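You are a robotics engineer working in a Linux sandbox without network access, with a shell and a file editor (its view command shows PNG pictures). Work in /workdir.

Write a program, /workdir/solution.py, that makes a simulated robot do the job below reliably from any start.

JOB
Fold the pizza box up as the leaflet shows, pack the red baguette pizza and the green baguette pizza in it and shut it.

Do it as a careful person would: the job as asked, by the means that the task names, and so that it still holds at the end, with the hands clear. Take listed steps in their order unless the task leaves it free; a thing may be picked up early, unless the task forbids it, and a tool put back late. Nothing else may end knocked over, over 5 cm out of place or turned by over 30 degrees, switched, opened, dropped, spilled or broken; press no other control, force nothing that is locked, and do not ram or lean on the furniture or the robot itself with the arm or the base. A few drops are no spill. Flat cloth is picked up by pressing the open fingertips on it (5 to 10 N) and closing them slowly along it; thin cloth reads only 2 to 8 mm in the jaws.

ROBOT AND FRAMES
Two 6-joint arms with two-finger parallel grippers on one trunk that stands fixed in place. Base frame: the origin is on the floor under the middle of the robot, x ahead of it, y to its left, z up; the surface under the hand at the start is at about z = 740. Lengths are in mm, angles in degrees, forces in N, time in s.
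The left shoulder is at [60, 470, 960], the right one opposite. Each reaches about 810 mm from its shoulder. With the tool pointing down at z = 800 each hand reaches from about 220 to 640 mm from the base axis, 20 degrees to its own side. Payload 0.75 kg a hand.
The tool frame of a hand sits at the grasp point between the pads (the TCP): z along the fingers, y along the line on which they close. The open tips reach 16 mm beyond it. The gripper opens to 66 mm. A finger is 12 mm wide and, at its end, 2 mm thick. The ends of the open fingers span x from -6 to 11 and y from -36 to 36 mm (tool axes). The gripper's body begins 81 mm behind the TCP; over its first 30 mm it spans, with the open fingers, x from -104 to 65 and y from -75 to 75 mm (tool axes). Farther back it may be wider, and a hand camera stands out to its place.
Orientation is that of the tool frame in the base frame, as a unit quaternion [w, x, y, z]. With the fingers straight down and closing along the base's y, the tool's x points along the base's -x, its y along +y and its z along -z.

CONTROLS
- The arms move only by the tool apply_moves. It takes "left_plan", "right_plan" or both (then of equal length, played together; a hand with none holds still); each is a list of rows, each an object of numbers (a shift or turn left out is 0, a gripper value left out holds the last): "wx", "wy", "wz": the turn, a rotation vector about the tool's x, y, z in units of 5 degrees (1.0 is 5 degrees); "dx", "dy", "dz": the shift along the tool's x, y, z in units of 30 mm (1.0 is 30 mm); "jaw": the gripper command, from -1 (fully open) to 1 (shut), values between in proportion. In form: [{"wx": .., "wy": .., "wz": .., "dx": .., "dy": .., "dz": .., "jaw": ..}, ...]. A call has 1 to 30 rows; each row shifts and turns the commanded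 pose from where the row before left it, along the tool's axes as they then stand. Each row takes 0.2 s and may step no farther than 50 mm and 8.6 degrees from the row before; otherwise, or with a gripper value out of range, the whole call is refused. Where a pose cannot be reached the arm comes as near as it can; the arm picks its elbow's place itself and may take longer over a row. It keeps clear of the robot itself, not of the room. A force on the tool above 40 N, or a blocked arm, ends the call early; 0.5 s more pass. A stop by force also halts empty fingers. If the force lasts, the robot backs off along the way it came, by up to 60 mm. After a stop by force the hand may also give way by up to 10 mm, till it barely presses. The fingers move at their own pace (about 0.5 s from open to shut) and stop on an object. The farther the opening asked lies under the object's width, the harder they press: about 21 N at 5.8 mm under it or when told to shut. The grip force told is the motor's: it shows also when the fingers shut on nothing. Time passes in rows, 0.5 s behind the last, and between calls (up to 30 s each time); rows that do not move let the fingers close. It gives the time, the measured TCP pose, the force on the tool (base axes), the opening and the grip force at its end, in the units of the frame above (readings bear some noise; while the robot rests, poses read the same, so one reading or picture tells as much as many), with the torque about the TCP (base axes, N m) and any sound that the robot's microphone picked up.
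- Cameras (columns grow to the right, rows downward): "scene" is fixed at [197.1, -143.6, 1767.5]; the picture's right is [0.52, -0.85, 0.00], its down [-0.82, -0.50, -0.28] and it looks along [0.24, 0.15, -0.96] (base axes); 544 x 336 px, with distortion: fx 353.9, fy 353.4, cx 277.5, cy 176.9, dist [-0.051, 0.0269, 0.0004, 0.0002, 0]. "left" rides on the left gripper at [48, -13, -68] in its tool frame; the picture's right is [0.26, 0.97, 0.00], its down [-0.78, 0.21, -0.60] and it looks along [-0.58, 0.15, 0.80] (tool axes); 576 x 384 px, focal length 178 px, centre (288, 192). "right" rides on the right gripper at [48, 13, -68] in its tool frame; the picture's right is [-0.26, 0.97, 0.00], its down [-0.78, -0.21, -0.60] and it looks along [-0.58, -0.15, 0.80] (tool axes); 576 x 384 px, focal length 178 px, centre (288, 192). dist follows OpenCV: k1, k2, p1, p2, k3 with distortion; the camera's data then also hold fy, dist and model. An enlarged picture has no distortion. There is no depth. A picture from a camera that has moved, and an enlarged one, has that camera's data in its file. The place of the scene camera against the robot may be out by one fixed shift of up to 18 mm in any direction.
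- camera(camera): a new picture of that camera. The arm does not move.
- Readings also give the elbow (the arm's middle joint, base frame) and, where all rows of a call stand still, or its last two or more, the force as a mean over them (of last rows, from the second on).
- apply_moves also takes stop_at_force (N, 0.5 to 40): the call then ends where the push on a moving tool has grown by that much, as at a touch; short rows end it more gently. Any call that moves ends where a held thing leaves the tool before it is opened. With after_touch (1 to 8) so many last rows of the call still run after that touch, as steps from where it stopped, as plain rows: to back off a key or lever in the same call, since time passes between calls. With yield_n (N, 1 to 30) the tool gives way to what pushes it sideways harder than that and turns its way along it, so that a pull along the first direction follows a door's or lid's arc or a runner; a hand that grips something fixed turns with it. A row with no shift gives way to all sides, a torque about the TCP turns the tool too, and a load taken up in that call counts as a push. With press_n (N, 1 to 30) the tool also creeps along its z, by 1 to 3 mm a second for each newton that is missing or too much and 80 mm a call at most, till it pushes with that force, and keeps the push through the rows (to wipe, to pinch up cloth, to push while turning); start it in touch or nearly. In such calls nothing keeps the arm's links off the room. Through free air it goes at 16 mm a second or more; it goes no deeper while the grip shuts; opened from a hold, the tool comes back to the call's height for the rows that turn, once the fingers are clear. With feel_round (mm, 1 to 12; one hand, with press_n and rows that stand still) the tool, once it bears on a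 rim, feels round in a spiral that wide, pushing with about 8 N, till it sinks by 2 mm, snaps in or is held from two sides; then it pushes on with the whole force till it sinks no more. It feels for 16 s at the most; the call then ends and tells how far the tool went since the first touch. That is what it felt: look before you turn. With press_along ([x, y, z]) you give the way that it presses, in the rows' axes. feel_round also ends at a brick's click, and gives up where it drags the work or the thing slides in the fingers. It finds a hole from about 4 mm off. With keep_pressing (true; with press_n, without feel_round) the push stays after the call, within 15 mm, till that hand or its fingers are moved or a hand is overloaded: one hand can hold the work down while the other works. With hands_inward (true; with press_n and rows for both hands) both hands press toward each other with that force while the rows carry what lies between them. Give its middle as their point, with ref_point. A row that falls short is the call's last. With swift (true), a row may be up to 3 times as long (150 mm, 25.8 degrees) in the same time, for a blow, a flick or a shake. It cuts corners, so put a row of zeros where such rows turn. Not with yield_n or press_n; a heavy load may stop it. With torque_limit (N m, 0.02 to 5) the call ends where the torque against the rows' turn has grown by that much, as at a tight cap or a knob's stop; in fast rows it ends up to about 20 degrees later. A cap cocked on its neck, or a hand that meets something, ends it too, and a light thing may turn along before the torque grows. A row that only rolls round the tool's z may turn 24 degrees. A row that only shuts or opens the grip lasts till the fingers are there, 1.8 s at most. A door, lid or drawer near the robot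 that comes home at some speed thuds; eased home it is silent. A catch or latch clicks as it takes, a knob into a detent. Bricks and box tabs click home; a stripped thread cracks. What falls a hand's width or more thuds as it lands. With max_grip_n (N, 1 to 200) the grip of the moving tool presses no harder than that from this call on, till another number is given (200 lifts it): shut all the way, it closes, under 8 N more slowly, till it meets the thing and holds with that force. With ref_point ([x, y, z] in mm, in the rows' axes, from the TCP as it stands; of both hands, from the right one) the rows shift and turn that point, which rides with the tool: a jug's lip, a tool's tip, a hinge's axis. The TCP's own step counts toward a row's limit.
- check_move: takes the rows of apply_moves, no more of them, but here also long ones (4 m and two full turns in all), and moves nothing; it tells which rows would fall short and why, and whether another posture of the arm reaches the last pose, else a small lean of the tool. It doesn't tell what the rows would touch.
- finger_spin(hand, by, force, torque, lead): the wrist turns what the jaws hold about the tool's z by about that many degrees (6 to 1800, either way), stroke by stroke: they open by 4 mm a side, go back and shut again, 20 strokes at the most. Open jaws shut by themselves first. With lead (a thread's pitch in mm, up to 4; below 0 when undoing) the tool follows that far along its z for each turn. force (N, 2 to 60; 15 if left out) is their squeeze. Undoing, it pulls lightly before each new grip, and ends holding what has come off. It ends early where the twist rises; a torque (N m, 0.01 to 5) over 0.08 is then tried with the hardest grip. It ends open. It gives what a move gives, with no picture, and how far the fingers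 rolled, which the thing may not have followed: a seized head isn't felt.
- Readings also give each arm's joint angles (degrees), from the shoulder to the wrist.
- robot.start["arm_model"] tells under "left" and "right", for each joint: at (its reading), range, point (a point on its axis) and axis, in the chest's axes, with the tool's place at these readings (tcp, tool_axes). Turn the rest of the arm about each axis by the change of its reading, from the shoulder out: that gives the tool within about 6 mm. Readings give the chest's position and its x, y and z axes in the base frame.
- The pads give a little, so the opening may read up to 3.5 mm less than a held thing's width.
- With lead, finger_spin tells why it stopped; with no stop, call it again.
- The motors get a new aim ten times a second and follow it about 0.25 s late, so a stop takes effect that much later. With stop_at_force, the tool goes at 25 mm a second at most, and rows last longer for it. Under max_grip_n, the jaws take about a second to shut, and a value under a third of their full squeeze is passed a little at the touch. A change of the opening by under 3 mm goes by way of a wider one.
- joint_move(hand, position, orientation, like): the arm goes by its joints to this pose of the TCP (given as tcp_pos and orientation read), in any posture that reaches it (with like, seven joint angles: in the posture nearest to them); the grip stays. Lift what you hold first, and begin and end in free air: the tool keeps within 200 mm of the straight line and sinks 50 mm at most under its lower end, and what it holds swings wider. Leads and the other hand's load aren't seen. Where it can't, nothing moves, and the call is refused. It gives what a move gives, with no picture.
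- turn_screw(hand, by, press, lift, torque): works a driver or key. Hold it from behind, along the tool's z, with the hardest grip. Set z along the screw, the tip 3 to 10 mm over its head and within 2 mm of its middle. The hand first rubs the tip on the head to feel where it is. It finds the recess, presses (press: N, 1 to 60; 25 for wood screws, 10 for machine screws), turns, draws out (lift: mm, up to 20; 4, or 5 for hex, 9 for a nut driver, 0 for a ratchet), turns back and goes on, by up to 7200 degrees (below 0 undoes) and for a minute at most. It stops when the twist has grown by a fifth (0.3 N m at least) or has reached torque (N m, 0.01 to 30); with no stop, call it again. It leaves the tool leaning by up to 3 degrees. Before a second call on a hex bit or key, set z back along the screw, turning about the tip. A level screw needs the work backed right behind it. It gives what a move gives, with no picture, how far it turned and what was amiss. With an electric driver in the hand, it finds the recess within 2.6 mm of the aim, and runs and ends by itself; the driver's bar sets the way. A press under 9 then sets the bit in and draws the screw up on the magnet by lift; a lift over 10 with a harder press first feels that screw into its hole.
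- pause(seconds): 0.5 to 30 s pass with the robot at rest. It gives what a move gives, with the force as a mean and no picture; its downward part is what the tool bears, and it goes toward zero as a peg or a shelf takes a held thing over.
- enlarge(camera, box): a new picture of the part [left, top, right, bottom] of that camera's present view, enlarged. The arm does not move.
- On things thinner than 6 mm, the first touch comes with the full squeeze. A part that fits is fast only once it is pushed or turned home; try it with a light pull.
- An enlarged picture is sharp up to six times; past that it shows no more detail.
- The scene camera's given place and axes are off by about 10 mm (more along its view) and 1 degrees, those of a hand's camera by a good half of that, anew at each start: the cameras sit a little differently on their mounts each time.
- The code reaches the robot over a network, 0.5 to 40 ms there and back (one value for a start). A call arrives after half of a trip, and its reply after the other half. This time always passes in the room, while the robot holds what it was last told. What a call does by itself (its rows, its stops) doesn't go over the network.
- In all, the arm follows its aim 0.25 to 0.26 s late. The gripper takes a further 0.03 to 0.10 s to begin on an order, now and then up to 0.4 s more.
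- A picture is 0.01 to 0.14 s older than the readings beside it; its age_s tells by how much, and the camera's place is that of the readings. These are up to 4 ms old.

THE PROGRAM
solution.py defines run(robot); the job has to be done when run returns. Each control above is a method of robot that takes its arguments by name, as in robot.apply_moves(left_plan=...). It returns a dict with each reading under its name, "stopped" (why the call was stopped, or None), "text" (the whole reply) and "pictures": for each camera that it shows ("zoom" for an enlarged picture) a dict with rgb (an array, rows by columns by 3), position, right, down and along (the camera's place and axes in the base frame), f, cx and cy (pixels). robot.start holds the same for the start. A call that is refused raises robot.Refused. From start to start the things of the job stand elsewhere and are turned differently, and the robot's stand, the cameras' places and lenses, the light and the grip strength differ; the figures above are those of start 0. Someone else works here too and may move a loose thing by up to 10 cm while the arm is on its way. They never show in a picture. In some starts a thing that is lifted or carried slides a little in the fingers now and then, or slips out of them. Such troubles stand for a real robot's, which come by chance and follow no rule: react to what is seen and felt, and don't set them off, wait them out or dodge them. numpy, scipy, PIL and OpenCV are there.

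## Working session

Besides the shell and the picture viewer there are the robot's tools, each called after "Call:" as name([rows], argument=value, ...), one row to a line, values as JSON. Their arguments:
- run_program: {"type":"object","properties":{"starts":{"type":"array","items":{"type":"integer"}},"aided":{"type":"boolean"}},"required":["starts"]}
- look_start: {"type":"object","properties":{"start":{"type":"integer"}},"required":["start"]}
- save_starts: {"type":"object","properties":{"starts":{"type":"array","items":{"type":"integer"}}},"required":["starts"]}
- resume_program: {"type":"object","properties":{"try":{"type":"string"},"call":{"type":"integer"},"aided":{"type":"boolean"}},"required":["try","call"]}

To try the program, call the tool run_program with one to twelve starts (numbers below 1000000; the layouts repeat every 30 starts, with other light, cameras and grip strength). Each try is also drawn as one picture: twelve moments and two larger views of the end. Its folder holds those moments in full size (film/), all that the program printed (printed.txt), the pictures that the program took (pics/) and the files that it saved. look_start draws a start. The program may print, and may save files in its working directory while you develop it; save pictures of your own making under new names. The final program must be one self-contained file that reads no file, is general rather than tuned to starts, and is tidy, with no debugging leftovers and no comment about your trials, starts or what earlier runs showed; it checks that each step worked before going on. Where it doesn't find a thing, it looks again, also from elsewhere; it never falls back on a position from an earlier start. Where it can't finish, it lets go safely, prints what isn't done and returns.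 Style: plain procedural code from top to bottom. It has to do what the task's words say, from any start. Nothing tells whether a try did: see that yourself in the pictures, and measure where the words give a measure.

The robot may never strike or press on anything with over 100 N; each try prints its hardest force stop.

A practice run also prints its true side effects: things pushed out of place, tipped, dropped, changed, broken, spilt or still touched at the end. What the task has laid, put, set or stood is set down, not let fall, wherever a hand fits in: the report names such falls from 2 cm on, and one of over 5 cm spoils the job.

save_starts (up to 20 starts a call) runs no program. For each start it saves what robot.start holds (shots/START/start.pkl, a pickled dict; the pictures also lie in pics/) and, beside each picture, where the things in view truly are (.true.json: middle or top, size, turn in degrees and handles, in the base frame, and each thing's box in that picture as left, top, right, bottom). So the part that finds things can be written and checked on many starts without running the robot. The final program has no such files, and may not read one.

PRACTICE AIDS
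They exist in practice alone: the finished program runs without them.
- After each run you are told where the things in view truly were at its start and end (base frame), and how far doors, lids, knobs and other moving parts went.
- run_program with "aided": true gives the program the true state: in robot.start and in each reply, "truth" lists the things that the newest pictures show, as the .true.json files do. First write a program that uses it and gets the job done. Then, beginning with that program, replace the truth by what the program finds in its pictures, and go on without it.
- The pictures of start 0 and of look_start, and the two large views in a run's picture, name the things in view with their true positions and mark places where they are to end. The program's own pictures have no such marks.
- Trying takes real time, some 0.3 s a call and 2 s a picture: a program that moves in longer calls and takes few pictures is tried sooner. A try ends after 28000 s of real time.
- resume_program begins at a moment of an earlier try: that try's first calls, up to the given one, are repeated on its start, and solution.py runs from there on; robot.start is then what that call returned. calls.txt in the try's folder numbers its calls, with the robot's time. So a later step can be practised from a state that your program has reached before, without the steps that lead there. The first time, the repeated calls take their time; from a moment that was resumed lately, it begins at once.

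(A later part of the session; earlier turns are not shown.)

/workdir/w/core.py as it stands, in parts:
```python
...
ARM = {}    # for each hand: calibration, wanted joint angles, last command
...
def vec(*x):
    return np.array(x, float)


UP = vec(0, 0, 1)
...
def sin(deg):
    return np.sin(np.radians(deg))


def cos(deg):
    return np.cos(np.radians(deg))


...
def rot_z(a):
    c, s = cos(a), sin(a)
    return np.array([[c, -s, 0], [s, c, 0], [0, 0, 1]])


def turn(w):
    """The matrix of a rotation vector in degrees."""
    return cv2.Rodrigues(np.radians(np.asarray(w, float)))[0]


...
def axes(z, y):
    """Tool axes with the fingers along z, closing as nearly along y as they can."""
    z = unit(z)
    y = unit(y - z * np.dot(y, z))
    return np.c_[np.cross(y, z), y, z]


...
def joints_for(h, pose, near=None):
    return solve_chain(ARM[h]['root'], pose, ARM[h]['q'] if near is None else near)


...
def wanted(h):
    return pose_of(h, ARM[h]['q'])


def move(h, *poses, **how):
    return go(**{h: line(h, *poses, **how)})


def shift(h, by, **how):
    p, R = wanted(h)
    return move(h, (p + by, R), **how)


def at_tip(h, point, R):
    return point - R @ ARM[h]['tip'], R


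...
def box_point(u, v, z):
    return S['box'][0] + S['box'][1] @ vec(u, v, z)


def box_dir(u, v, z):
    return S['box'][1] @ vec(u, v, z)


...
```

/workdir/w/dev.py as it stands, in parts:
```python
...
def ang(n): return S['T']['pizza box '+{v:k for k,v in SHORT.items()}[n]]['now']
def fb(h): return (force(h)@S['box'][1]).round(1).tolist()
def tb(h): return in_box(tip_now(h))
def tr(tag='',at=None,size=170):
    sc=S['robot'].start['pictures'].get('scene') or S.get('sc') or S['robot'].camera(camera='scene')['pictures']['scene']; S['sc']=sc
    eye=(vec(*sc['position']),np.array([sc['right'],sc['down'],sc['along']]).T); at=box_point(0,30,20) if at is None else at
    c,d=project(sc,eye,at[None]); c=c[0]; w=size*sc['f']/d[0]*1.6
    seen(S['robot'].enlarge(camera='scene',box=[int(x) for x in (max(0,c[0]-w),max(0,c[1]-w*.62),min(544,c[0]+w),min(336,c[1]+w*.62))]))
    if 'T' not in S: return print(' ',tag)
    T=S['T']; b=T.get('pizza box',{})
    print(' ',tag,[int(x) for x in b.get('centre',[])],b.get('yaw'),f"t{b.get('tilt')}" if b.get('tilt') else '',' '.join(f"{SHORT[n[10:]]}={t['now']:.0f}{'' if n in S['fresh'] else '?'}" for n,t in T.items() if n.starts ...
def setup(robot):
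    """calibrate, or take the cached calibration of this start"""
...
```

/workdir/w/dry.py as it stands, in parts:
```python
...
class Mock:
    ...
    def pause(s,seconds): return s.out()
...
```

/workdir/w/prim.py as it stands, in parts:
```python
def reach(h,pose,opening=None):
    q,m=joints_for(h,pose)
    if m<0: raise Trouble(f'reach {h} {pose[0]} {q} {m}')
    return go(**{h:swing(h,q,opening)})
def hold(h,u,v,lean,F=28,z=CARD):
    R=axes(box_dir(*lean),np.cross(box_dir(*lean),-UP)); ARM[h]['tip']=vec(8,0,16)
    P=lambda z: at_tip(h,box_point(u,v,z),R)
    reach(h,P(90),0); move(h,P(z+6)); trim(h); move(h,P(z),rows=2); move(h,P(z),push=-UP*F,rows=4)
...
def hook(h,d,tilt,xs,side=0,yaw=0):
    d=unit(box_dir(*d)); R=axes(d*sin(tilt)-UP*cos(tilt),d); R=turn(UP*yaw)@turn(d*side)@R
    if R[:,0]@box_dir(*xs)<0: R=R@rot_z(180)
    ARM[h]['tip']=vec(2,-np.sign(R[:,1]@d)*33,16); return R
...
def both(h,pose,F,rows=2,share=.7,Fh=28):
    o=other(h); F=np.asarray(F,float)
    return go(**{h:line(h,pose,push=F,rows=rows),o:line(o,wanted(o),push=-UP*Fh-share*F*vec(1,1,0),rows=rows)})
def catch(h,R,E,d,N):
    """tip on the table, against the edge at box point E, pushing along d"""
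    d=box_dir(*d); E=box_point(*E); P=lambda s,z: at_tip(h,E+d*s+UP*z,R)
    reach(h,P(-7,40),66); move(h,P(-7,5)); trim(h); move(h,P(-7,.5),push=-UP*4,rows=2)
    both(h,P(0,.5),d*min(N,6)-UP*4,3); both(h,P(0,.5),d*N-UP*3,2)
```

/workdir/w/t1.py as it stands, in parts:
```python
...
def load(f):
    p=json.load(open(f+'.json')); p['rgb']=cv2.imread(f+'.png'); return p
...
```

```bash
cd /workdir; cat w/dev.py w/prim.py w/e12.py w/mk2.sh w/dry.py
```

```text
# ================================================================ DEV ONLY
import pickle, os
np.set_printoptions(precision=1,suppress=True,linewidth=200)
SHORT={'left side':'L','right side':'R','left front ear':'LF','right front ear':'RF','left back ear':'LB','right back ear':'RB','front wall':'F','wall top':'T','inner wall':'I','back wall':'B','lid':'lid','left lid wing':'LW','right lid wing':'RW','lid flap':'flap'}
def seen(reply):
    if 'truth' in reply:
        t=reply['truth']; S.setdefault('T',{}).update({x['name']:x for x in (t['things'] if isinstance(t,dict) else t)}); S['fresh']={x['name'] for x in (t['things'] if isinstance(t,dict) else t)}
_hear=hear
def hear():
    _hear(); r=S['reply']
    S.setdefault('log',[]).append(({h:(ARM[h]['q'],ARM[h]['push'],ARM[h]['tip'],ARM[h]['sent']) for h in HANDS},{k:v for k,v in r.items() if k not in ('pictures','truth')},S.get('box')))
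    for l in r['text'].split('\n'):
        if 'short' in l or 'sound' in l or 'click' in l or 'heard' in l: print('   TEXT',l[:200])
    if r['stopped']: print('   STOP',r['time_s'],r['stopped'][:90])
def ang(n): return S['T']['pizza box '+{v:k for k,v in SHORT.items()}[n]]['now']
def fb(h): return (force(h)@S['box'][1]).round(1).tolist()
def tb(h): return in_box(tip_now(h))
def tr(tag='',at=None,size=170):
    sc=S['robot'].start['pictures'].get('scene') or S.get('sc') or S['robot'].camera(camera='scene')['pictures']['scene']; S['sc']=sc
    eye=(vec(*sc['position']),np.array([sc['right'],sc['down'],sc['along']]).T); at=box_point(0,30,20) if at is None else at
    c,d=project(sc,eye,at[None]); c=c[0]; w=size*sc['f']/d[0]*1.6
    seen(S['robot'].enlarge(camera='scene',box=[int(x) for x in (max(0,c[0]-w),max(0,c[1]-w*.62),min(544,c[0]+w),min(336,c[1]+w*.62))]))
    if 'T' not in S: return print(' ',tag)
    T=S['T']; b=T.get('pizza box',{})
    print(' ',tag,[int(x) for x in b.get('centre',[])],b.get('yaw'),f"t{b.get('tilt')}" if b.get('tilt') else '',' '.join(f"{SHORT[n[10:]]}={t['now']:.0f}{'' if n in S['fresh'] else '?'}" for n,t in T.items() if n.startswith('pizza box ') and n[10:] in SHORT and abs(t['now'])>0.5))
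def setup(robot):
    """calibrate, or take the cached calibration of this start"""
    begin(robot); seen(robot.start); key=tuple(robot.start['left_tcp_pos'])
    if key in CACHE:
        x=np.array(CACHE[key]); S['box']=box_pose(x[:3])
        for i,h in enumerate(HANDS):
            y=x[3+15*i:][:15]; ARM[h].update(offset=y[:6],root=y[6:9],mount=(y[9:12],turn(y[12:15])),q=ARM[h]['q']+y[:6])
        go(left=swing('left',park_joints('left'),66),right=swing('right',park_joints('right'),66))
    else:
        calibrate()
        x=np.concatenate([box_numbers()]+[np.r_[ARM[h]['offset'],ARM[h]['root'],ARM[h]['mount'][0],turn_of(ARM[h]['mount'][1])] for h in HANDS])
        open('cache.txt','w').write(f'{key}:{np.round(x,3).tolist()},\n')
def run(robot):
    try: main(robot)
    except Exception as e:
        import traceback; print(traceback.format_exc()[-700:])
    finally: pickle.dump(S.get('log'),open('log.pkl','wb'))
def reach(h,pose,opening=None):
    q,m=joints_for(h,pose)
    if m<0: raise Trouble(f'reach {h} {pose[0]} {q} {m}')
    return go(**{h:swing(h,q,opening)})
def hold(h,u,v,lean,F=28,z=CARD):
    R=axes(box_dir(*lean),np.cross(box_dir(*lean),-UP)); ARM[h]['tip']=vec(8,0,16)
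    P=lambda z: at_tip(h,box_point(u,v,z),R)
    reach(h,P(90),0); move(h,P(z+6)); trim(h); move(h,P(z),rows=2); move(h,P(z),push=-UP*F,rows=4)
def unhold(h):
    move(h,wanted(h),push=[0,0,0],rows=2); shift(h,UP*90)
def hook(h,d,tilt,xs,side=0,yaw=0):
    d=unit(box_dir(*d)); R=axes(d*sin(tilt)-UP*cos(tilt),d); R=turn(UP*yaw)@turn(d*side)@R
    if R[:,0]@box_dir(*xs)<0: R=R@rot_z(180)
    ARM[h]['tip']=vec(2,-np.sign(R[:,1]@d)*33,16); return R
def other(h): return HANDS[1-HANDS.index(h)]
def both(h,pose,F,rows=2,share=.7,Fh=28):
    o=other(h); F=np.asarray(F,float)
    return go(**{h:line(h,pose,push=F,rows=rows),o:line(o,wanted(o),push=-UP*Fh-share*F*vec(1,1,0),rows=rows)})
def catch(h,R,E,d,N):
    """tip on the table, against the edge at box point E, pushing along d"""
    d=box_dir(*d); E=box_point(*E); P=lambda s,z: at_tip(h,E+d*s+UP*z,R)
    reach(h,P(-7,40),66); move(h,P(-7,5)); trim(h); move(h,P(-7,.5),push=-UP*4,rows=2)
    both(h,P(0,.5),d*min(N,6)-UP*4,3); both(h,P(0,.5),d*N-UP*3,2)
def main(robot):
    setup(robot)
    hold('left',-40,-40,(0.2,-0.8,-1))
    h='right'
    for u,v0,L,Ns in ((-116,-153,60,(3,5,9)),(0,-207,110,(4,7))):
        R=hook(h,(0,1,0),14,(-1,0,0))
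        for N in Ns:
            catch(h,R,(u,v0,0),(0,1,0),N); print(u,N,tb(h),fb(h))
            for a in (5,9,13,18):
                both(h,at_tip(h,box_point(u,v0+L*(1-cos(a)),.5+L*sin(a)),R),box_dir(0,N*cos(a),.5-N*sin(a))); print(' ',a,tb(h),fb(h),end=''); tr()
                if max(ang('LF'),ang('F'))<2 and a>5: break
            both(h,wanted(h),[0,0,0]); shift(h,box_dir(0,-25,0))
    shift(h,UP*100); unhold('left'); go(left=swing('left',park_joints('left')))
    hold('right',118,-60,(0.4,1,-1))
    h='left'; R=hook(h,(1,0,0),14,(0,-1,0)); N=8
    catch(h,R,(-144.7,0,0),(1,0,0),N)
    for a in (3,8,14,20,27,35):
        both(h,at_tip(h,box_point(91.5-236*cos(a),0,.5+236*sin(a)),R),box_dir(N*cos(a),0,1.5-N*sin(a)),3); print(' ',a,tb(h),fb(h),end=''); tr()
    for a in (27,20,14,8):
        both(h,at_tip(h,box_point(91.5-236*cos(a),0,.5+236*sin(a)),R),box_dir(2,0,0),3); print(' ',a,tb(h),fb(h),end=''); tr()
    both(h,wanted(h),[0,0,0]); shift(h,box_dir(-20,0,0)); tr('free'); unhold('right'); tr('end')
#!/bin/bash
cd /workdir; cat runs/*/cache.txt w/cache.txt 2>/dev/null | sort -u > /tmp/c.txt; cp /tmp/c.txt w/cache.txt
(cat w/core.py; cat w/steps.py 2>/dev/null; cat w/dev.py; echo "CACHE={"; cat w/cache.txt; echo "}"; cat "$@") > solution.py; python3 -m py_compile solution.py
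# kinematic dry run of solution.py: python3 w/dry.py START...
import sys,pickle,json,numpy as np,importlib.util,io,contextlib,os
from scipy.spatial.transform import Rotation as Rot
sp=importlib.util.spec_from_file_location('sol','/workdir/solution.py'); sol=importlib.util.module_from_spec(sp); sp.loader.exec_module(sol)
class Mock:
    class Refused(Exception): pass
    def __init__(s,n):
        s.start=pickle.load(open(f'/workdir/shots/{n}/start.pkl','rb')); T={}
        for c in ['scene','left','right']:
            for t in json.load(open(f'/workdir/shots/{n}/pics/000_{c}.true.json'))['things']: T[t['name']]=t
        s.truth=list(T.values()); s.start['truth']=s.truth; s.r=dict(s.start); s.calls=0; s.T=T
        key=tuple(s.start['left_tcp_pos']); b=T['pizza box']
        sol.CACHE[key]=[b['centre'][0],b['centre'][1],b['yaw']]+[0]*6+[60,470,960,48,-13,-68]+list(sol.turn_of(np.array([[.2574,.9663,0],[-.7751,.2071,-.5969],[-.577,.153,.8023]]).T))+[0]*6+[60,-470,960,48,13,-68]+list(sol.turn_of(np.array([[-.2548,.967,0],[-.776,-.2038,-.5969],[-.577,-.1528,.8023]]).T))
    def out(s,**kw):
        r=dict(s.r); r.update(stopped=None,text='',pictures={}); r.update(kw); s.calls+=1
        for h in sol.HANDS:
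            a=sol.ARM.get(h,{})
            if 'q' not in a: continue
            p,R=sol.chain(sol.shoulder(h),a['q'])[:2]; pen=max(0,740-(p+R@a['tip'])[2]); q=sol.solve_chain(sol.shoulder(h),(p+[0,0,pen],R),a['q'])[0]
            x,y,z,w=Rot.from_matrix(R).as_quat(); sg=sol.SIGN[h]
            r[h+'_tcp_pos']=list(p+[0,0,pen]); r[h+'_orientation']=[w,x,y,z]; r[h+'_ft_force']=list(np.array([0,0,pen*2])-a['push']); r[h+'_joint angles']=[sg*q[0],q[1],0,q[2],sg*q[3],q[4],sg*q[5]]
        s.r=r; return r
    def apply_moves(s,left_plan=None,right_plan=None,**kw):
        for h,pl in (('left',left_plan),('right',right_plan)):
            for row in pl or []:
                d=np.array([row.get(k,0) for k in('dx','dy','dz')])*30; w=np.array([row.get(k,0) for k in('wx','wy','wz')])*5
                if np.linalg.norm(d)>50 or np.linalg.norm(w)>8.6: raise s.Refused(f'row too long {h} {d} {w}')
                if 'jaw' in row: s.r[h+'_opening']=(1-row['jaw'])*33
        s.r['time_s']=round(s.r['time_s']+0.5+0.2*len(left_plan or right_plan),1); return s.out()
    def joint_move(s,hand,position,orientation,like=None): return s.out()
    def camera(s,camera): return s.out(pictures={camera:s.start['pictures'][camera]},truth=s.truth)
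    def enlarge(s,camera,box): return s.out(pictures={'zoom':s.start['pictures'][camera]},truth=s.truth)
    def pause(s,seconds): return s.out()
os.chdir('/tmp'); sol.DRY=True
for n in sys.argv[1:]:
    sol.S.clear(); sol.ARM.clear(); m=Mock(int(n)); b=io.StringIO()
    with contextlib.redirect_stdout(b): sol.run(m)
    o=b.getvalue(); bad=[l for l in o.split('\n') if 'Trouble' in l or 'Error' in l or 'Exception' in l or 'Refused' in l or 'COLL' in l]
    print(n,'calls',m.calls,'t',m.r['time_s'],*(bad[-3:] or ['ok']),sep=' | ')
    if (bad and len(sys.argv)==2) or os.environ.get('V'): print(o[-int(os.environ.get('V',700)):])
```

Call:
run_program(starts=[22], aided=true)

```text
start 22: the program ran to its end; ended at 201 s after 165 calls; force stops 0; side effects: none; picture: runs/026_start22/film.png
truly, at the start (base frame, mm): pizza box middle [382.0, 96.0, 741.0], turned 2.0 degrees; red baguette pizza middle [612.0, -184.0, 761.0], turned -52.0 degrees; pizza box inside top [382.0, 98.0, 743.0], turned 2.0 degrees; green baguette pizza middle [573.0, -129.0, 761.0], turned -57.0 degrees; pizza box left back ear middle [260.0, 215.0, 741.0], turned to 0.0 degrees (shut 90.0, open 0.0); pizza box left side middle [264.0, 92.0, 741.0], turned to -0.0 degrees (shut 90.0, open 0.0); pizza box back wall middle [378.0, 219.0, 741.0], turned to -0.0 degrees (shut 90.0, open 0.0); pizza box left lid wing middle [267.0, 337.0, 741.0], turned to 0.0 degrees (shut 90.0, open 0.0); pizza box lid middle [375.0, 337.0, 741.0], turned to 0.0 degrees (shut 90.0, open 0.0); pizza box right back ear middle [496.0, 222.0, 741.0], turned to 0.0 degrees (shut 90.0, open 0.0); pizza box right side middle [500.0, 99.0, 741.0], turned to 0.0 degrees (shut 90.0, open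 0.0); pizza box left front ear middle [267.0, -30.0, 741.0], turned to -0.0 degrees (shut 90.0, open 0.0); pizza box front wall middle [385.0, -27.0, 741.0], turned to -0.0 degrees (shut 90.0, open 0.0); pizza box wall top middle [386.0, -57.0, 741.0], turned to -0.0 degrees (shut 90.0, open 0.0); pizza box right lid wing middle [483.0, 344.0, 741.0], turned to 0.0 degrees (shut 90.0, open 0.0); pizza box inner wall middle [387.0, -87.0, 741.0], turned to -0.0 degrees (shut 90.0, open 0.0)
truly, at the end (base frame, mm): pizza box middle [383.0, 95.0, 742.0], turned 2.0 degrees; red baguette pizza middle [612.0, -184.0, 761.0], turned -52.0 degrees; pizza box inside top [382.0, 96.0, 743.0], turned 2.0 degrees; green baguette pizza middle [573.0, -129.0, 761.0], turned -57.0 degrees; pizza box left side middle [264.0, 91.0, 742.0], turned to 0.1 degrees (shut 90.0, open 0.0); pizza box right front ear middle [504.0, -25.0, 742.0], turned to 0.4 degrees (shut 90.0, open 0.0); pizza box right side middle [501.0, 98.0, 742.0], turned to -0.0 degrees (shut 90.0, open 0.0); pizza box left back ear middle [261.0, 214.0, 742.0], turned to 0.0 degrees (shut 90.0, open 0.0); pizza box left front ear middle [268.0, -31.0, 742.0], turned to 0.2 degrees (shut 90.0, open 0.0); pizza box front wall middle [386.0, -29.0, 742.0], turned to 0.1 degrees (shut 90.0, open 0.0); pizza box wall top middle [387.0, -59.0, 742.0], turned to -0.0 degrees (shut 90.0, open 0.0); pizza box inner wall middle [388.0, -88.0, 742.0], turned to 0.1 degrees (shut 90.0, open 0.0); pizza box back wall middle [379.0, 218.0, 742.0], turned to 0.0 degrees (shut 90.0, open 0.0); pizza box right back ear middle [497.0, 220.0, 742.0], turned to 0.1 degrees (shut 90.0, open 0.0); serving board middle [593.0,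 -157.0, 746.0], turned -55.0 degrees; pizza box left lid wing middle [268.0, 336.0, 742.0], turned to 0.0 degrees (shut 90.0, open 0.0)
truly, parts that move: pizza box left back ear turns from 90 (shut) to 0 (open) degrees: 0 at the start, 0 to 0 on the way, 0 at the end; pizza box left side turns from 90 (shut) to 0 (open) degrees: -0 at the start, -0 to 0.1 on the way, 0.1 at the end; pizza box back wall turns from 90 (shut) to 0 (open) degrees: -0 at the start, -0 to -0 on the way, 0 at the end; pizza box left lid wing turns from 90 (shut) to 0 (open) degrees: 0 at the start, 0 to 0 on the way, 0 at the end; pizza box lid turns from 90 (shut) to 0 (open) degrees: 0 at the start, 0 to 0 on the way, -0 at the end; pizza box right back ear turns from 90 (shut) to 0 (open) degrees: 0 at the start, 0 to 0.1 on the way, 0.1 at the end; pizza box right side turns from 90 (shut) to 0 (open) degrees: 0 at the start, -0.1 to 0 on the way, -0 at the end; pizza box left front ear turns from 90 (shut) to 0 (open) degrees: -0 at the start, -0 to 14.2 on the way, 0.2 at the end
18 [-115.5 -152.3   12.9] [-1.0, -3.8, -1.3]   [382, 95, 741] 2.0  LF=13
-116 5 [-115.6 -153.5   -0.4] [-0.8, -6.2, 2.4]
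  5 [-115.5 -153.6    3. ] [-0.0, -7.3, -1.6]   [382, 95, 741] 2.0  LF=3
  9 [-115.6 -153.3    7.4] [-0.6, -6.5, -2.4]   [382, 95, 741] 2.0  LF=7
  13 [-115.2 -152.6   12.3] [-0.7, -5.5, -1.3]   [382, 95, 741] 2.0  LF=12
  18 [-118.2 -145.3   19.7] [0.5, 0.1, -1.4]   [382, 95, 741] 2.0  
-116 9 [-116.1 -153.5   -0.7] [-0.3, -12.2, 4.9]
  5 [-116.  -153.6   -0.2] [1.0, -9.1, -2.8]   [382, 95, 741] 2.0  
  9 [-116.  -153.2    2.4] [1.1, -10.3, -2.5]   [382, 95, 741] 2.0  LF=3
  13 [-116.2 -153.     8. ] [2.3, -9.9, -1.6]   [382, 95, 741] 2.0  LF=8
  18 [-116.1 -152.3   12.5] [0.0, -10.1, -0.8]   [382, 95, 741] 2.0  LF=13
0 4 [  -0.6 -207.8   -0.2] [-1.0, -8.1, 6.4]
  5 [  -0.6 -207.8    5.8] [0.6, -4.9, -2.2]   [382, 95, 741] 2.0  F=2 T=1
  9 [  -0.6 -207.4   12.6] [-0.9, -5.0, -2.2]   [383, 95, 741] 2.0  F=4 T=2 I=2
  13 [  -0.8 -206.    20.9] [0.7, -3.7, -2.4]   [383, 95, 741] 2.0  F=7 T=4 I=4
  18 [  -0.7 -204.1   28.9] [-0.3, -3.9, -1.5]   [383, 95, 741] 2.0  F=9 T=6 I=5
0 7 [  -0.4 -208.    -0. ] [-4.1, -9.5, 2.8]
  5 [  -0.3 -207.8    4.5] [0.5, -8.3, -2.0]   [383, 95, 741] 2.0  F=2
  9 [  -0.4 -207.3   12. ] [-0.4, -8.4, -1.7]   [383, 95, 741] 2.0  F=4 T=3 I=3
  13 [  -0.3 -206.2   19.6] [-0.4, -6.9, -2.1]   [383, 95, 741] 2.0  F=6 T=5 I=4
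  18 [  -0.3 -203.8   28.5] [-1.8, -6.6, -0.3]   [383, 95, 741] 2.0  F=8 T=8 I=7
   TEXT left hand out of reach, approached as far as the arm can: row 2 (row 2: the arm would meet the robot's body; short by 14.0 mm and 0.0 degrees)
   TEXT left hand out of reach, approached as far as the arm can: row 1 (row 1: the arm would meet the robot's body; short by 13.0 mm and 1.0 degrees)
  3 [-125.6    1.4   36.2] [0.0, 0.6, -1.2]   [383, 95, 742] 2.0  
  8 [-122.1    1.    56. ] [-0.6, 0.0, -1.5]   [383, 95, 742] 2.0  
  14 [-118.5    1.5   77.7] [0.0, 1.1, -1.1]   [383, 95, 742] 2.0  
  20 [-110.2    1.8  101.5] [-0.1, -1.0, -1.5]   [383, 95, 742] 2.0  
  27 [-99.3   2.6 127. ] [0.4, 0.1, -1.9]   [383, 95, 742] 2.0  
  35 [-81.9   3.5 154.1] [-0.2, 0.1, -1.7]   [383, 95, 742] 2.0  
  27 [-111.9   -2.6  129.9] [0.9, -1.0, 1.0]   [383, 95, 742] 2.0  
  20 [-122.4   -1.9  104.4] [0.9, -1.1, 1.3]   [383, 95, 742] 2.0  
  14 [-131.8   -1.8   80.7] [0.4, -0.2, 1.4]   [383, 95, 742] 2.0  
  8 [-137.    -1.4   55.4] [-0.0, -0.9, 1.0]   [383, 95, 742] 2.0  
  free [383, 95, 742] 2.0  
  end [383, 95, 742] 2.0
```

View /workdir/runs/026_start22/film.png

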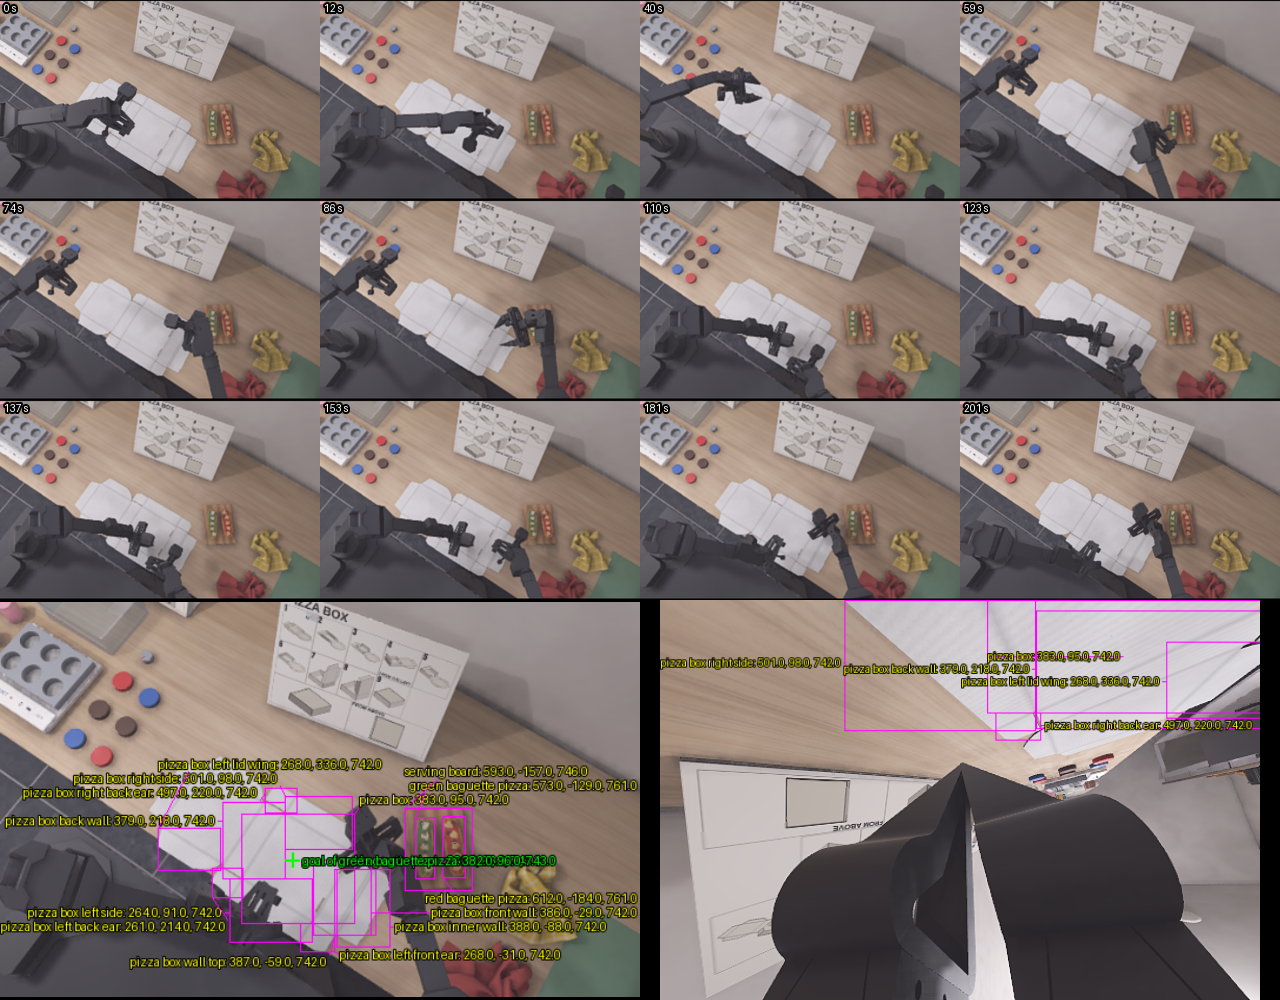

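```bash
cd /workdir; cat runs/026_start22/printed.txt | head -20; ls start0 start0/pics; cat w/tile.py; cat shots/0/pics/000_scene.true.json | head -c 3000
```

```text
calibration [100, 160, 155, 142, 121, 191, 103, 230, 97, 145, 128, 213, 189, 140, 165, 101, 96] [0.2 0.2 0.2 0.2 0.2 0.2 0.2 0.2 0.3 0.2 0.2 0.2 0.2 0.2 0.2 0.1 0.3] [372.  72.   0.] [379.4  92.8   1.1]
-116 3 [-115.8 -155.6   -0.6] [-1.1, -4.5, 2.5]
  5 [-115.5 -153.8    0.3] [0.6, -3.6, -2.4]   [382, 95, 741] 2.0  LF=1
  9 [-115.4 -153.5    3.7] [0.2, -3.6, -1.8]   [382, 95, 741] 2.0  LF=4
  13 [-115.4 -153.2    8.1] [-1.2, -3.3, -2.1]   [382, 95, 741] 2.0  LF=8
  18 [-115.5 -152.3   12.9] [-1.0, -3.8, -1.3]   [382, 95, 741] 2.0  LF=13
-116 5 [-115.6 -153.5   -0.4] [-0.8, -6.2, 2.4]
  5 [-115.5 -153.6    3. ] [-0.0, -7.3, -1.6]   [382, 95, 741] 2.0  LF=3
  9 [-115.6 -153.3    7.4] [-0.6, -6.5, -2.4]   [382, 95, 741] 2.0  LF=7
  13 [-115.2 -152.6   12.3] [-0.7, -5.5, -1.3]   [382, 95, 741] 2.0  LF=12
  18 [-118.2 -145.3   19.7] [0.5, 0.1, -1.4]   [382, 95, 741] 2.0  
-116 9 [-116.1 -153.5   -0.7] [-0.3, -12.2, 4.9]
  5 [-116.  -153.6   -0.2] [1.0, -9.1, -2.8]   [382, 95, 741] 2.0  
  9 [-116.  -153.2    2.4] [1.1, -10.3, -2.5]   [382, 95, 741] 2.0  LF=3
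  13 [-116.2 -153.     8. ] [2.3, -9.9, -1.6]   [382, 95, 741] 2.0  LF=8
  18 [-116.1 -152.3   12.5] [0.0, -10.1, -0.8]   [382, 95, 741] 2.0  LF=13
0 4 [  -0.6 -207.8   -0.2] [-1.0, -8.1, 6.4]
  5 [  -0.6 -207.8    5.8] [0.6, -4.9, -2.2]   [382, 95, 741] 2.0  F=2 T=1
  9 [  -0.6 -207.4   12.6] [-0.9, -5.0, -2.2]   [383, 95, 741] 2.0  F=4 T=2 I=2
  13 [  -0.8 -206.    20.9] [0.7, -3.7, -2.4]   [383, 95, 741] 2.0  F=7 T=4 I=4
start0:
pics

start0/pics:
000_left.json
000_left.png
000_right.json
000_right.png
000_scene.json
000_scene.png
import sys,cv2,numpy as np
# tile.py out ncol scale files...
out,nc,sc=sys.argv[1],int(sys.argv[2]),float(sys.argv[3])
ims=[cv2.imread(f) for f in sys.argv[4:]]
h=max(i.shape[0] for i in ims); w=max(i.shape[1] for i in ims)
o=[]
for f,i in zip(sys.argv[4:],ims):
    c=np.zeros((h,w,3),np.uint8); c[:i.shape[0],:i.shape[1]]=i
    c=cv2.resize(c,None,fx=sc,fy=sc,interpolation=cv2.INTER_CUBIC if sc>1 else cv2.INTER_AREA)
    cv2.putText(c,f.split('/')[-1][:-4],(3,12),0,0.4,(0,255,255),1); o.append(c)
while len(o)%nc: o.append(np.zeros_like(o[0]))
cv2.imwrite(out,np.vstack([np.hstack(o[i:i+nc]) for i in range(0,len(o),nc)]))
{"time_s": 0.0, "things": [{"name": "pizza box", "centre": [417.0, 54.0, 741.0], "size": [183.0, 193.0, 3.0], "yaw": 12.0, "tilt": 0, "foot_top_z": [740.0, 743.0], "box": [218, 140, 299, 216]}, {"name": "red baguette pizza", "centre": [440.0, -222.0, 761.0], "size": [43.0, 142.0, 18.0], "yaw": 101.0, "tilt": 0, "foot_top_z": [752.0, 769.0], "box": [334, 193, 357, 241]}, {"name": "pizza box inside", "top": [417.0, 55.0, 743.0], "size": [156.0, 156.0], "yaw": 12.0}, {"name": "green baguette pizza", "centre": [450.0, -290.0, 761.0], "size": [43.0, 142.0, 18.0], "yaw": 96.0, "tilt": 0, "foot_top_z": [752.0, 769.0], "box": [355, 202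, 381, 249]}, {"name": "red napkin", "centre": [386.0, -502.0, 757.0], "corners": [[267.0, -492.0, 746.0], [366.0, -586.0, 749.0], [479.0, -514.0, 743.0], [423.0, -379.0, 741.0]], "top_z": 793.0, "own_corners": [[403.0, -572.0, 741.0], [484.0, -477.0, 764.0], [423.0, -379.0, 741.0], [307.0, -512.0, 741.0]], "lies_open": 0.34, "box": [379, 250, 456, 322]}, {"name": "pizza box left side", "centre": [302.0, 29.0, 741.0], "moves": "turns", "axis": [-0.21, 0.98, 0.0], "pivot": [328.0, 35.0, 741.0], "now": 0.0, "shut_open": [90.0, 0.0], "box": [212, 195, 279, 233]}, {"name": "pizza box left back ear", "centre": [277.0, 149.0, 741.0], "handles": [[282.0, 174.0, 741.0]], "moves": "turns", "axis": [0.98, 0.21, 0.0], "pivot": [282.0, 120.0, 741.0], "now": 0.0, "shut_open": [90.0, 0.0], "box": [195, 190, 218, 211]}, {"name": "serving board", "centre": [445.0, -256.0, 746.0], "size": [140.0, 190.0, 12.0], "yaw": 98.0, "tilt": 0, "foot_top_z": [740.0, 752.0], "box": [321, 183, 389, 262]}, {"name": "pizza box back wall", "centre": [392.0, 174.0, 741.0], "moves": "turns", "axis": [0.98, 0.21, 0.0], "pivot": [398.0, 148.0, 741.0], "now": -0.0, "shut_open": [90.0, 0.0], "box": [201, 137, 240, 194]}, {"name": "yellow dish cloth", "centre": [614.0, -503.0, 754.0], "corners": [[511.0, -477.0, 741.0], [588.0, -618.0, 742.0], [714.0, -504.0, 751.0], [638.0, -424.0, 746.0]], "top_z": 786.0, "own_corners": [[714.0, -504.0, 751.0], [663.0, -465.0, 741.0], [511.0, -477.0, 741.0], [633.0, -617.0, 742.0]], "lies_open": 0.37, "box": [430, 186, 495, 245]}, {"name": "pizza box left front ear", "centre": [327.0, -91.0, 741.0], "handles": [[342.0, -111.0, 741.0]], "moves": "turns", "axis": [-0.98, -0.21, 0.0], "pivot": [320.0, -62.0, 741.0], "now": -0.0, "shut_open": [90.0, 0.0], "box": [273, 217, 298,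 237]}, {"name": "pizza box front wall", "centre": [443.0, -67.0, 741.0], "moves": "turns", "axis": [-0.98, -0.21, 0.0], "pivot": [437.0, -41.0, 741.0], "now": -0.0, "shut_open": [90.0, 0.0], "box": [280, 159, 317, 222]}, {"name": "pizza box right side", "centre": [533.0, 78.0, 741.0], "moves": "turns", "axis": [0.21, -0.98, 0.0], "pivot": [507.0, 72.0, 741.0], "now": 0.0, "shut_open": [90.0, 0.0], "box": [241, 125, 304, 159]}, {"name": "pizza box left lid wing", "centre": [262.0, 271.0, 741.0], "handles": [[243.0, 280.0, 741.0]], "moves": "turns", "axis": [-
```

```bash
cd /workdir; ls pics | head; ls runs/003_start2/pics runs/004_start29/pics runs/005_start0/pics | head -60; python3 - <<'E'
import json
for t in json.load(open('shots/0/pics/000_scene.true.json'))['things']:
    if 'pizza box' in t['name']: print({k:v for k,v in t.items() if k not in('box','moves','shut_open','now')})
E
```

```text
{'name': 'pizza box', 'centre': [417.0, 54.0, 741.0], 'size': [183.0, 193.0, 3.0], 'yaw': 12.0, 'tilt': 0, 'foot_top_z': [740.0, 743.0]}
{'name': 'pizza box inside', 'top': [417.0, 55.0, 743.0], 'size': [156.0, 156.0], 'yaw': 12.0}
{'name': 'pizza box left side', 'centre': [302.0, 29.0, 741.0], 'axis': [-0.21, 0.98, 0.0], 'pivot': [328.0, 35.0, 741.0]}
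{'name': 'pizza box left back ear', 'centre': [277.0, 149.0, 741.0], 'handles': [[282.0, 174.0, 741.0]], 'axis': [0.98, 0.21, 0.0], 'pivot': [282.0, 120.0, 741.0]}
{'name': 'pizza box back wall', 'centre': [392.0, 174.0, 741.0], 'axis': [0.98, 0.21, 0.0], 'pivot': [398.0, 148.0, 741.0]}
{'name': 'pizza box left front ear', 'centre': [327.0, -91.0, 741.0], 'handles': [[342.0, -111.0, 741.0]], 'axis': [-0.98, -0.21, 0.0], 'pivot': [320.0, -62.0, 741.0]}
{'name': 'pizza box front wall', 'centre': [443.0, -67.0, 741.0], 'axis': [-0.98, -0.21, 0.0], 'pivot': [437.0, -41.0, 741.0]}
{'name': 'pizza box right side', 'centre': [533.0, 78.0, 741.0], 'axis': [0.21, -0.98, 0.0], 'pivot': [507.0, 72.0, 741.0]}
{'name': 'pizza box left lid wing', 'centre': [262.0, 271.0, 741.0], 'handles': [[243.0, 280.0, 741.0]], 'axis': [-0.21, 0.98, 0.0], 'pivot': [283.0, 272.0, 741.0]}
{'name': 'pizza box right back ear', 'centre': [508.0, 198.0, 741.0], 'handles': [[499.0, 219.0, 741.0]], 'axis': [0.98, 0.21, 0.0], 'pivot': [514.0, 169.0, 741.0]}
{'name': 'pizza box lid', 'centre': [368.0, 290.0, 741.0], 'axis': [0.98, 0.21, 0.0], 'pivot': [387.0, 200.0, 741.0]}ls: cannot access 'runs/003_start2/pics': No such file or directory
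ls: cannot access 'runs/004_start29/pics': No such file or directory
ls: cannot access 'runs/005_start0/pics': No such file or directory
```

```bash
cd /workdir; ls runs/003_start2 runs/026_start22 runs/026_start22/pics | head -70; du -sh runs; ls pics; ls shots/22/pics
```

```text
runs/003_start2:
calls.txt
film.png
printed.txt
solution.py

runs/026_start22:
cache.txt
calls.txt
film
film.png
log.pkl
pics
printed.txt
solution.py

runs/026_start22/pics:
000_left.json
000_left.png
000_right.json
000_right.png
000_scene.json
000_scene.png
004_scene.json
004_scene.png
005_left.json
005_left.png
009_left.json
009_left.png
011_left.json
011_left.png
014_left.json
014_left.png
016_left.json
016_left.png
019_left.json
019_left.png
021_left.json
021_left.png
024_left.json
024_left.png
026_left.json
026_left.png
029_left.json
029_left.png
031_right.json
031_right.png
035_right.json
035_right.png
038_right.json
038_right.png
040_right.json
040_right.png
043_right.json
043_right.png
046_right.json
046_right.png
048_right.json
048_right.png
051_right.json
051_right.png
053_right.json
053_right.png
056_right.json
056_right.png
070_zoom.json
070_zoom.png
072_zoom.json
072_zoom.png
075_zoom.json
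244M	runs
000_left.json
000_left.png
000_left.true.json
000_right.json
000_right.png
000_right.true.json
000_scene.json
000_scene.png
000_scene.true.json
```

```bash
cd /workdir
cat > w/e13.py <<'E'
def main(robot):
    setup(robot)
    hold('left',-40,-40,(0.2,-0.8,-1))
    h='right'
    u,v0,L,N=-116,-153,60,10
    R=hook(h,(0,1,0),14,(-1,0,0))
    catch(h,R,(u,v0,0),(0,1,0),N); print(u,N,tb(h),fb(h))
    for a in (8,16,24,32,40,50,60):
        Ft=min(a,25)*.1+1
        Ra=turn(box_dir(-1,0,0)*a*.5)@R
        both(h,at_tip(h,box_point(u,v0+L*(1-cos(a)),.5+L*sin(a)),Ra),box_dir(0,N*cos(a)+Ft*sin(a),Ft*cos(a)-N*sin(a))); print(' ',a,tb(h),fb(h),end=''); tr()
        if ang('LF')<a-20: break
    both(h,wanted(h),[0,0,0]); shift(h,box_dir(0,-25,10)); tr('free')
    shift(h,box_dir(0,-20,40),opening=0)
    if ang('LF')>15:
        R=axes(box_dir(0,1,-1),box_dir(1,0,0)); ARM[h]['tip']=vec(2,0,16)
        if R[:,0]@UP<0: R=R@rot_z(180)
        if joints_for(h,at_tip(h,box_point(u,-170,20),R))[0][5]**2>100**2: R=R@rot_z(180)
        P=lambda a,r=45: at_tip(h,box_point(u,-93.3-r*cos(a)-5*sin(a),1.4+r*sin(a)-5*cos(a)),R)
        reach(h,at_tip(h,box_point(u,-175,30),R)); move(h,at_tip(h,box_point(u,-165,6),R)); move(h,P(15))
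        a0=15
        for a1 in (70,90,110,130):
            move(h,*[P(a) for a in np.linspace(a0,a1,8)]); print(a1,fb(h),end=''); tr('  pushed')
            a0=max(20,a1-60); move(h,*[P(a) for a in np.linspace(a1,a0,5)]); tr('  rest')
        move(h,at_tip(h,box_point(u,-165,60),R))
    shift(h,UP*30)
    u,v0,N=0,-207,9
    R=hook(h,(0,1,0),14,(-1,0,0))
    catch(h,R,(u,v0,0),(0,1,0),N)
    for a in (4,8,12,16,20,25,30,36):
        t=np.cumsum([a,.7*a,.65*a]); e=vec(0,-96.5,1.4)+sum(l*vec(0,-cos(x),sin(x)) for l,x in zip((53.5,6.6,50.4),t))+.9*vec(0,-sin(t[2]),-cos(t[2]))
        Ft=min(a,20)*.13+1; b=t[2]
        both(h,at_tip(h,box_point(*e),turn(box_dir(-1,0,0)*b*.5)@R),box_dir(0,N*cos(b)+Ft*sin(b),Ft*cos(b)-N*sin(b))); print(' ',a,e,tb(h),fb(h),end=''); tr()
        if ang('F')<a-15: break
    both(h,wanted(h),[0,0,0]); shift(h,box_dir(0,-25,30)); shift(h,box_dir(0,-40,30)); tr('free'); robot.pause(seconds=20); tr('later')
E
w/mk2.sh w/prim.py w/e13.py; python3 w/dry.py 22
```

```text
22 | calls | 42 | t | 36.3 | ok
```

Call:
run_program(starts=[22], aided=true)

```text
start 22: the program ran to its end; ended at 60 s after 42 calls; force stops 1, the hardest at 43 N; side effects: pizza box is still touched; picture: runs/027_start22/film.png
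truly, at the start (base frame, mm): pizza box middle [382.0, 96.0, 741.0], turned 2.0 degrees; red baguette pizza middle [612.0, -184.0, 761.0], turned -52.0 degrees; pizza box inside top [382.0, 98.0, 743.0], turned 2.0 degrees; green baguette pizza middle [573.0, -129.0, 761.0], turned -57.0 degrees; pizza box left back ear middle [260.0, 215.0, 741.0], turned to 0.0 degrees (shut 90.0, open 0.0); pizza box left side middle [264.0, 92.0, 741.0], turned to -0.0 degrees (shut 90.0, open 0.0); pizza box back wall middle [378.0, 219.0, 741.0], turned to -0.0 degrees (shut 90.0, open 0.0); pizza box left lid wing middle [267.0, 337.0, 741.0], turned to 0.0 degrees (shut 90.0, open 0.0); pizza box lid middle [375.0, 337.0, 741.0], turned to 0.0 degrees (shut 90.0, open 0.0); pizza box right back ear middle [496.0, 222.0, 741.0], turned to 0.0 degrees (shut 90.0, open 0.0); pizza box right side middle [500.0, 99.0, 741.0], turned to 0.0 degrees (shut 90.0, open 0.0); pizza box left front ear middle [267.0, -30.0, 741.0], turned to -0.0 degrees (shut 90.0, open 0.0); pizza box front wall middle [385.0, -27.0, 741.0], turned to -0.0 degrees (shut 90.0, open 0.0); pizza box wall top middle [386.0, -57.0, 741.0], turned to -0.0 degrees (shut 90.0, open 0.0); pizza box right lid wing middle [483.0, 344.0, 741.0], turned to 0.0 degrees (shut 90.0, open 0.0); pizza box inner wall middle [387.0, -87.0, 741.0], turned to -0.0 degrees (shut 90.0, open 0.0)
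truly, at the end (base frame, mm): pizza box middle [383.0, 95.0, 741.0], turned 2.0 degrees; red baguette pizza middle [612.0, -184.0, 761.0], turned -52.0 degrees; pizza box inside top [383.0, 97.0, 743.0], turned 2.0 degrees; green baguette pizza middle [573.0, -129.0, 761.0], turned -57.0 degrees; pizza box left side middle [265.0, 92.0, 742.0], turned to 0.1 degrees (shut 90.0, open 0.0); pizza box front wall middle [386.0, -28.0, 742.0], turned to 0.7 degrees (shut 90.0, open 0.0); pizza box left front ear middle [268.0, -31.0, 742.0], turned to 0.0 degrees (shut 90.0, open 0.0); pizza box wall top middle [387.0, -58.0, 742.0], turned to 0.6 degrees (shut 90.0, open 0.0); pizza box inner wall middle [388.0, -88.0, 742.0], turned to -1.1 degrees (shut 90.0, open 0.0); pizza box right side middle [501.0, 98.0, 741.0], turned to 0.0 degrees (shut 90.0, open 0.0); pizza box back wall middle [380.0, 218.0, 741.0], turned to 0.0 degrees (shut 90.0, open 0.0); pizza box right front ear middle [504.0, -24.0, 742.0], turned to 0.0 degrees (shut 90.0, open 0.0); pizza box left back ear middle [262.0, 214.0, 742.0], turned to 0.0 degrees (shut 90.0, open 0.0); pizza box right back ear middle [498.0, 221.0, 742.0], turned to 0.0 degrees (shut 90.0, open 0.0); serving board middle [593.0, -157.0, 746.0], turned -55.0 degrees; pizza box lid middle [377.0, 336.0, 742.0], turned to -0.0 degrees (shut 90.0, open 0.0)
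truly, parts that move: pizza box left back ear turns from 90 (shut) to 0 (open) degrees: 0 at the start, 0 to 0 on the way, 0 at the end; pizza box left side turns from 90 (shut) to 0 (open) degrees: -0 at the start, -0 to 0.1 on the way, 0.1 at the end; pizza box back wall turns from 90 (shut) to 0 (open) degrees: -0 at the start, -0 to -0 on the way, 0 at the end; pizza box left lid wing turns from 90 (shut) to 0 (open) degrees: 0 at the start, 0 to 0 on the way, 0 at the end; pizza box lid turns from 90 (shut) to 0 (open) degrees: 0 at the start, 0 to 0 on the way, -0 at the end; pizza box right back ear turns from 90 (shut) to 0 (open) degrees: 0 at the start, 0 to 0 on the way, 0 at the end; pizza box right side turns from 90 (shut) to 0 (open) degrees: 0 at the start, 0 to 0 on the way, 0 at the end; pizza box left front ear turns from 90 (shut) to 0 (open) degrees: -0 at the start, -0 to -0 on the way, 0 at the end
   STOP 21.1 stopped in row 2 (left hand): the force on the tool passed its limit at 43 N (the readings
-116 10 [-116.4 -152.5   -0.3] [0.9, 0.2, 0.0]
  8 [-120.6 -134.3   18.2] [-0.0, -0.8, -1.1]   [383, 96, 741] 1.0  
  16 [-118.2 -129.6   33.8] [-0.9, -3.3, 1.1]   [383, 96, 741] 1.0  
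  24 [-120.9 -126.8   40.6] [-1.3, -3.1, 0.5]   [383, 96, 741] 1.0  
  free [383, 95, 741] 1.0  
  4 [   0.  -206.3   13.3] [  -1.3 -206.    11.8] [-3.2, -12.9, 1.7]   [383, 95, 741] 1.0  F=3 T=4 I=3
  8 [   0.  -203.9   25.8] [  -1.6 -202.8   25.5] [-4.1, -12.5, 2.0]   [383, 95, 741] 1.0  F=4 T=10 I=9
  12 [   0.  -199.9   37.8] [  -1.4 -197.6   37.8] [-3.1, -11.6, 2.4]   [383, 95, 741] 1.0  F=7 T=14 I=13
  16 [   0.  -194.3   49.2] [ -19.2 -170.1   49.3] [-2.4, -3.5, -0.1]   [383, 95, 741] 1.0  F=1 I=-1
  free [383, 95, 741] 1.0  F=1 I=-1
  later [383, 95, 741] 2.0  F=1 T=1 I=-1
```

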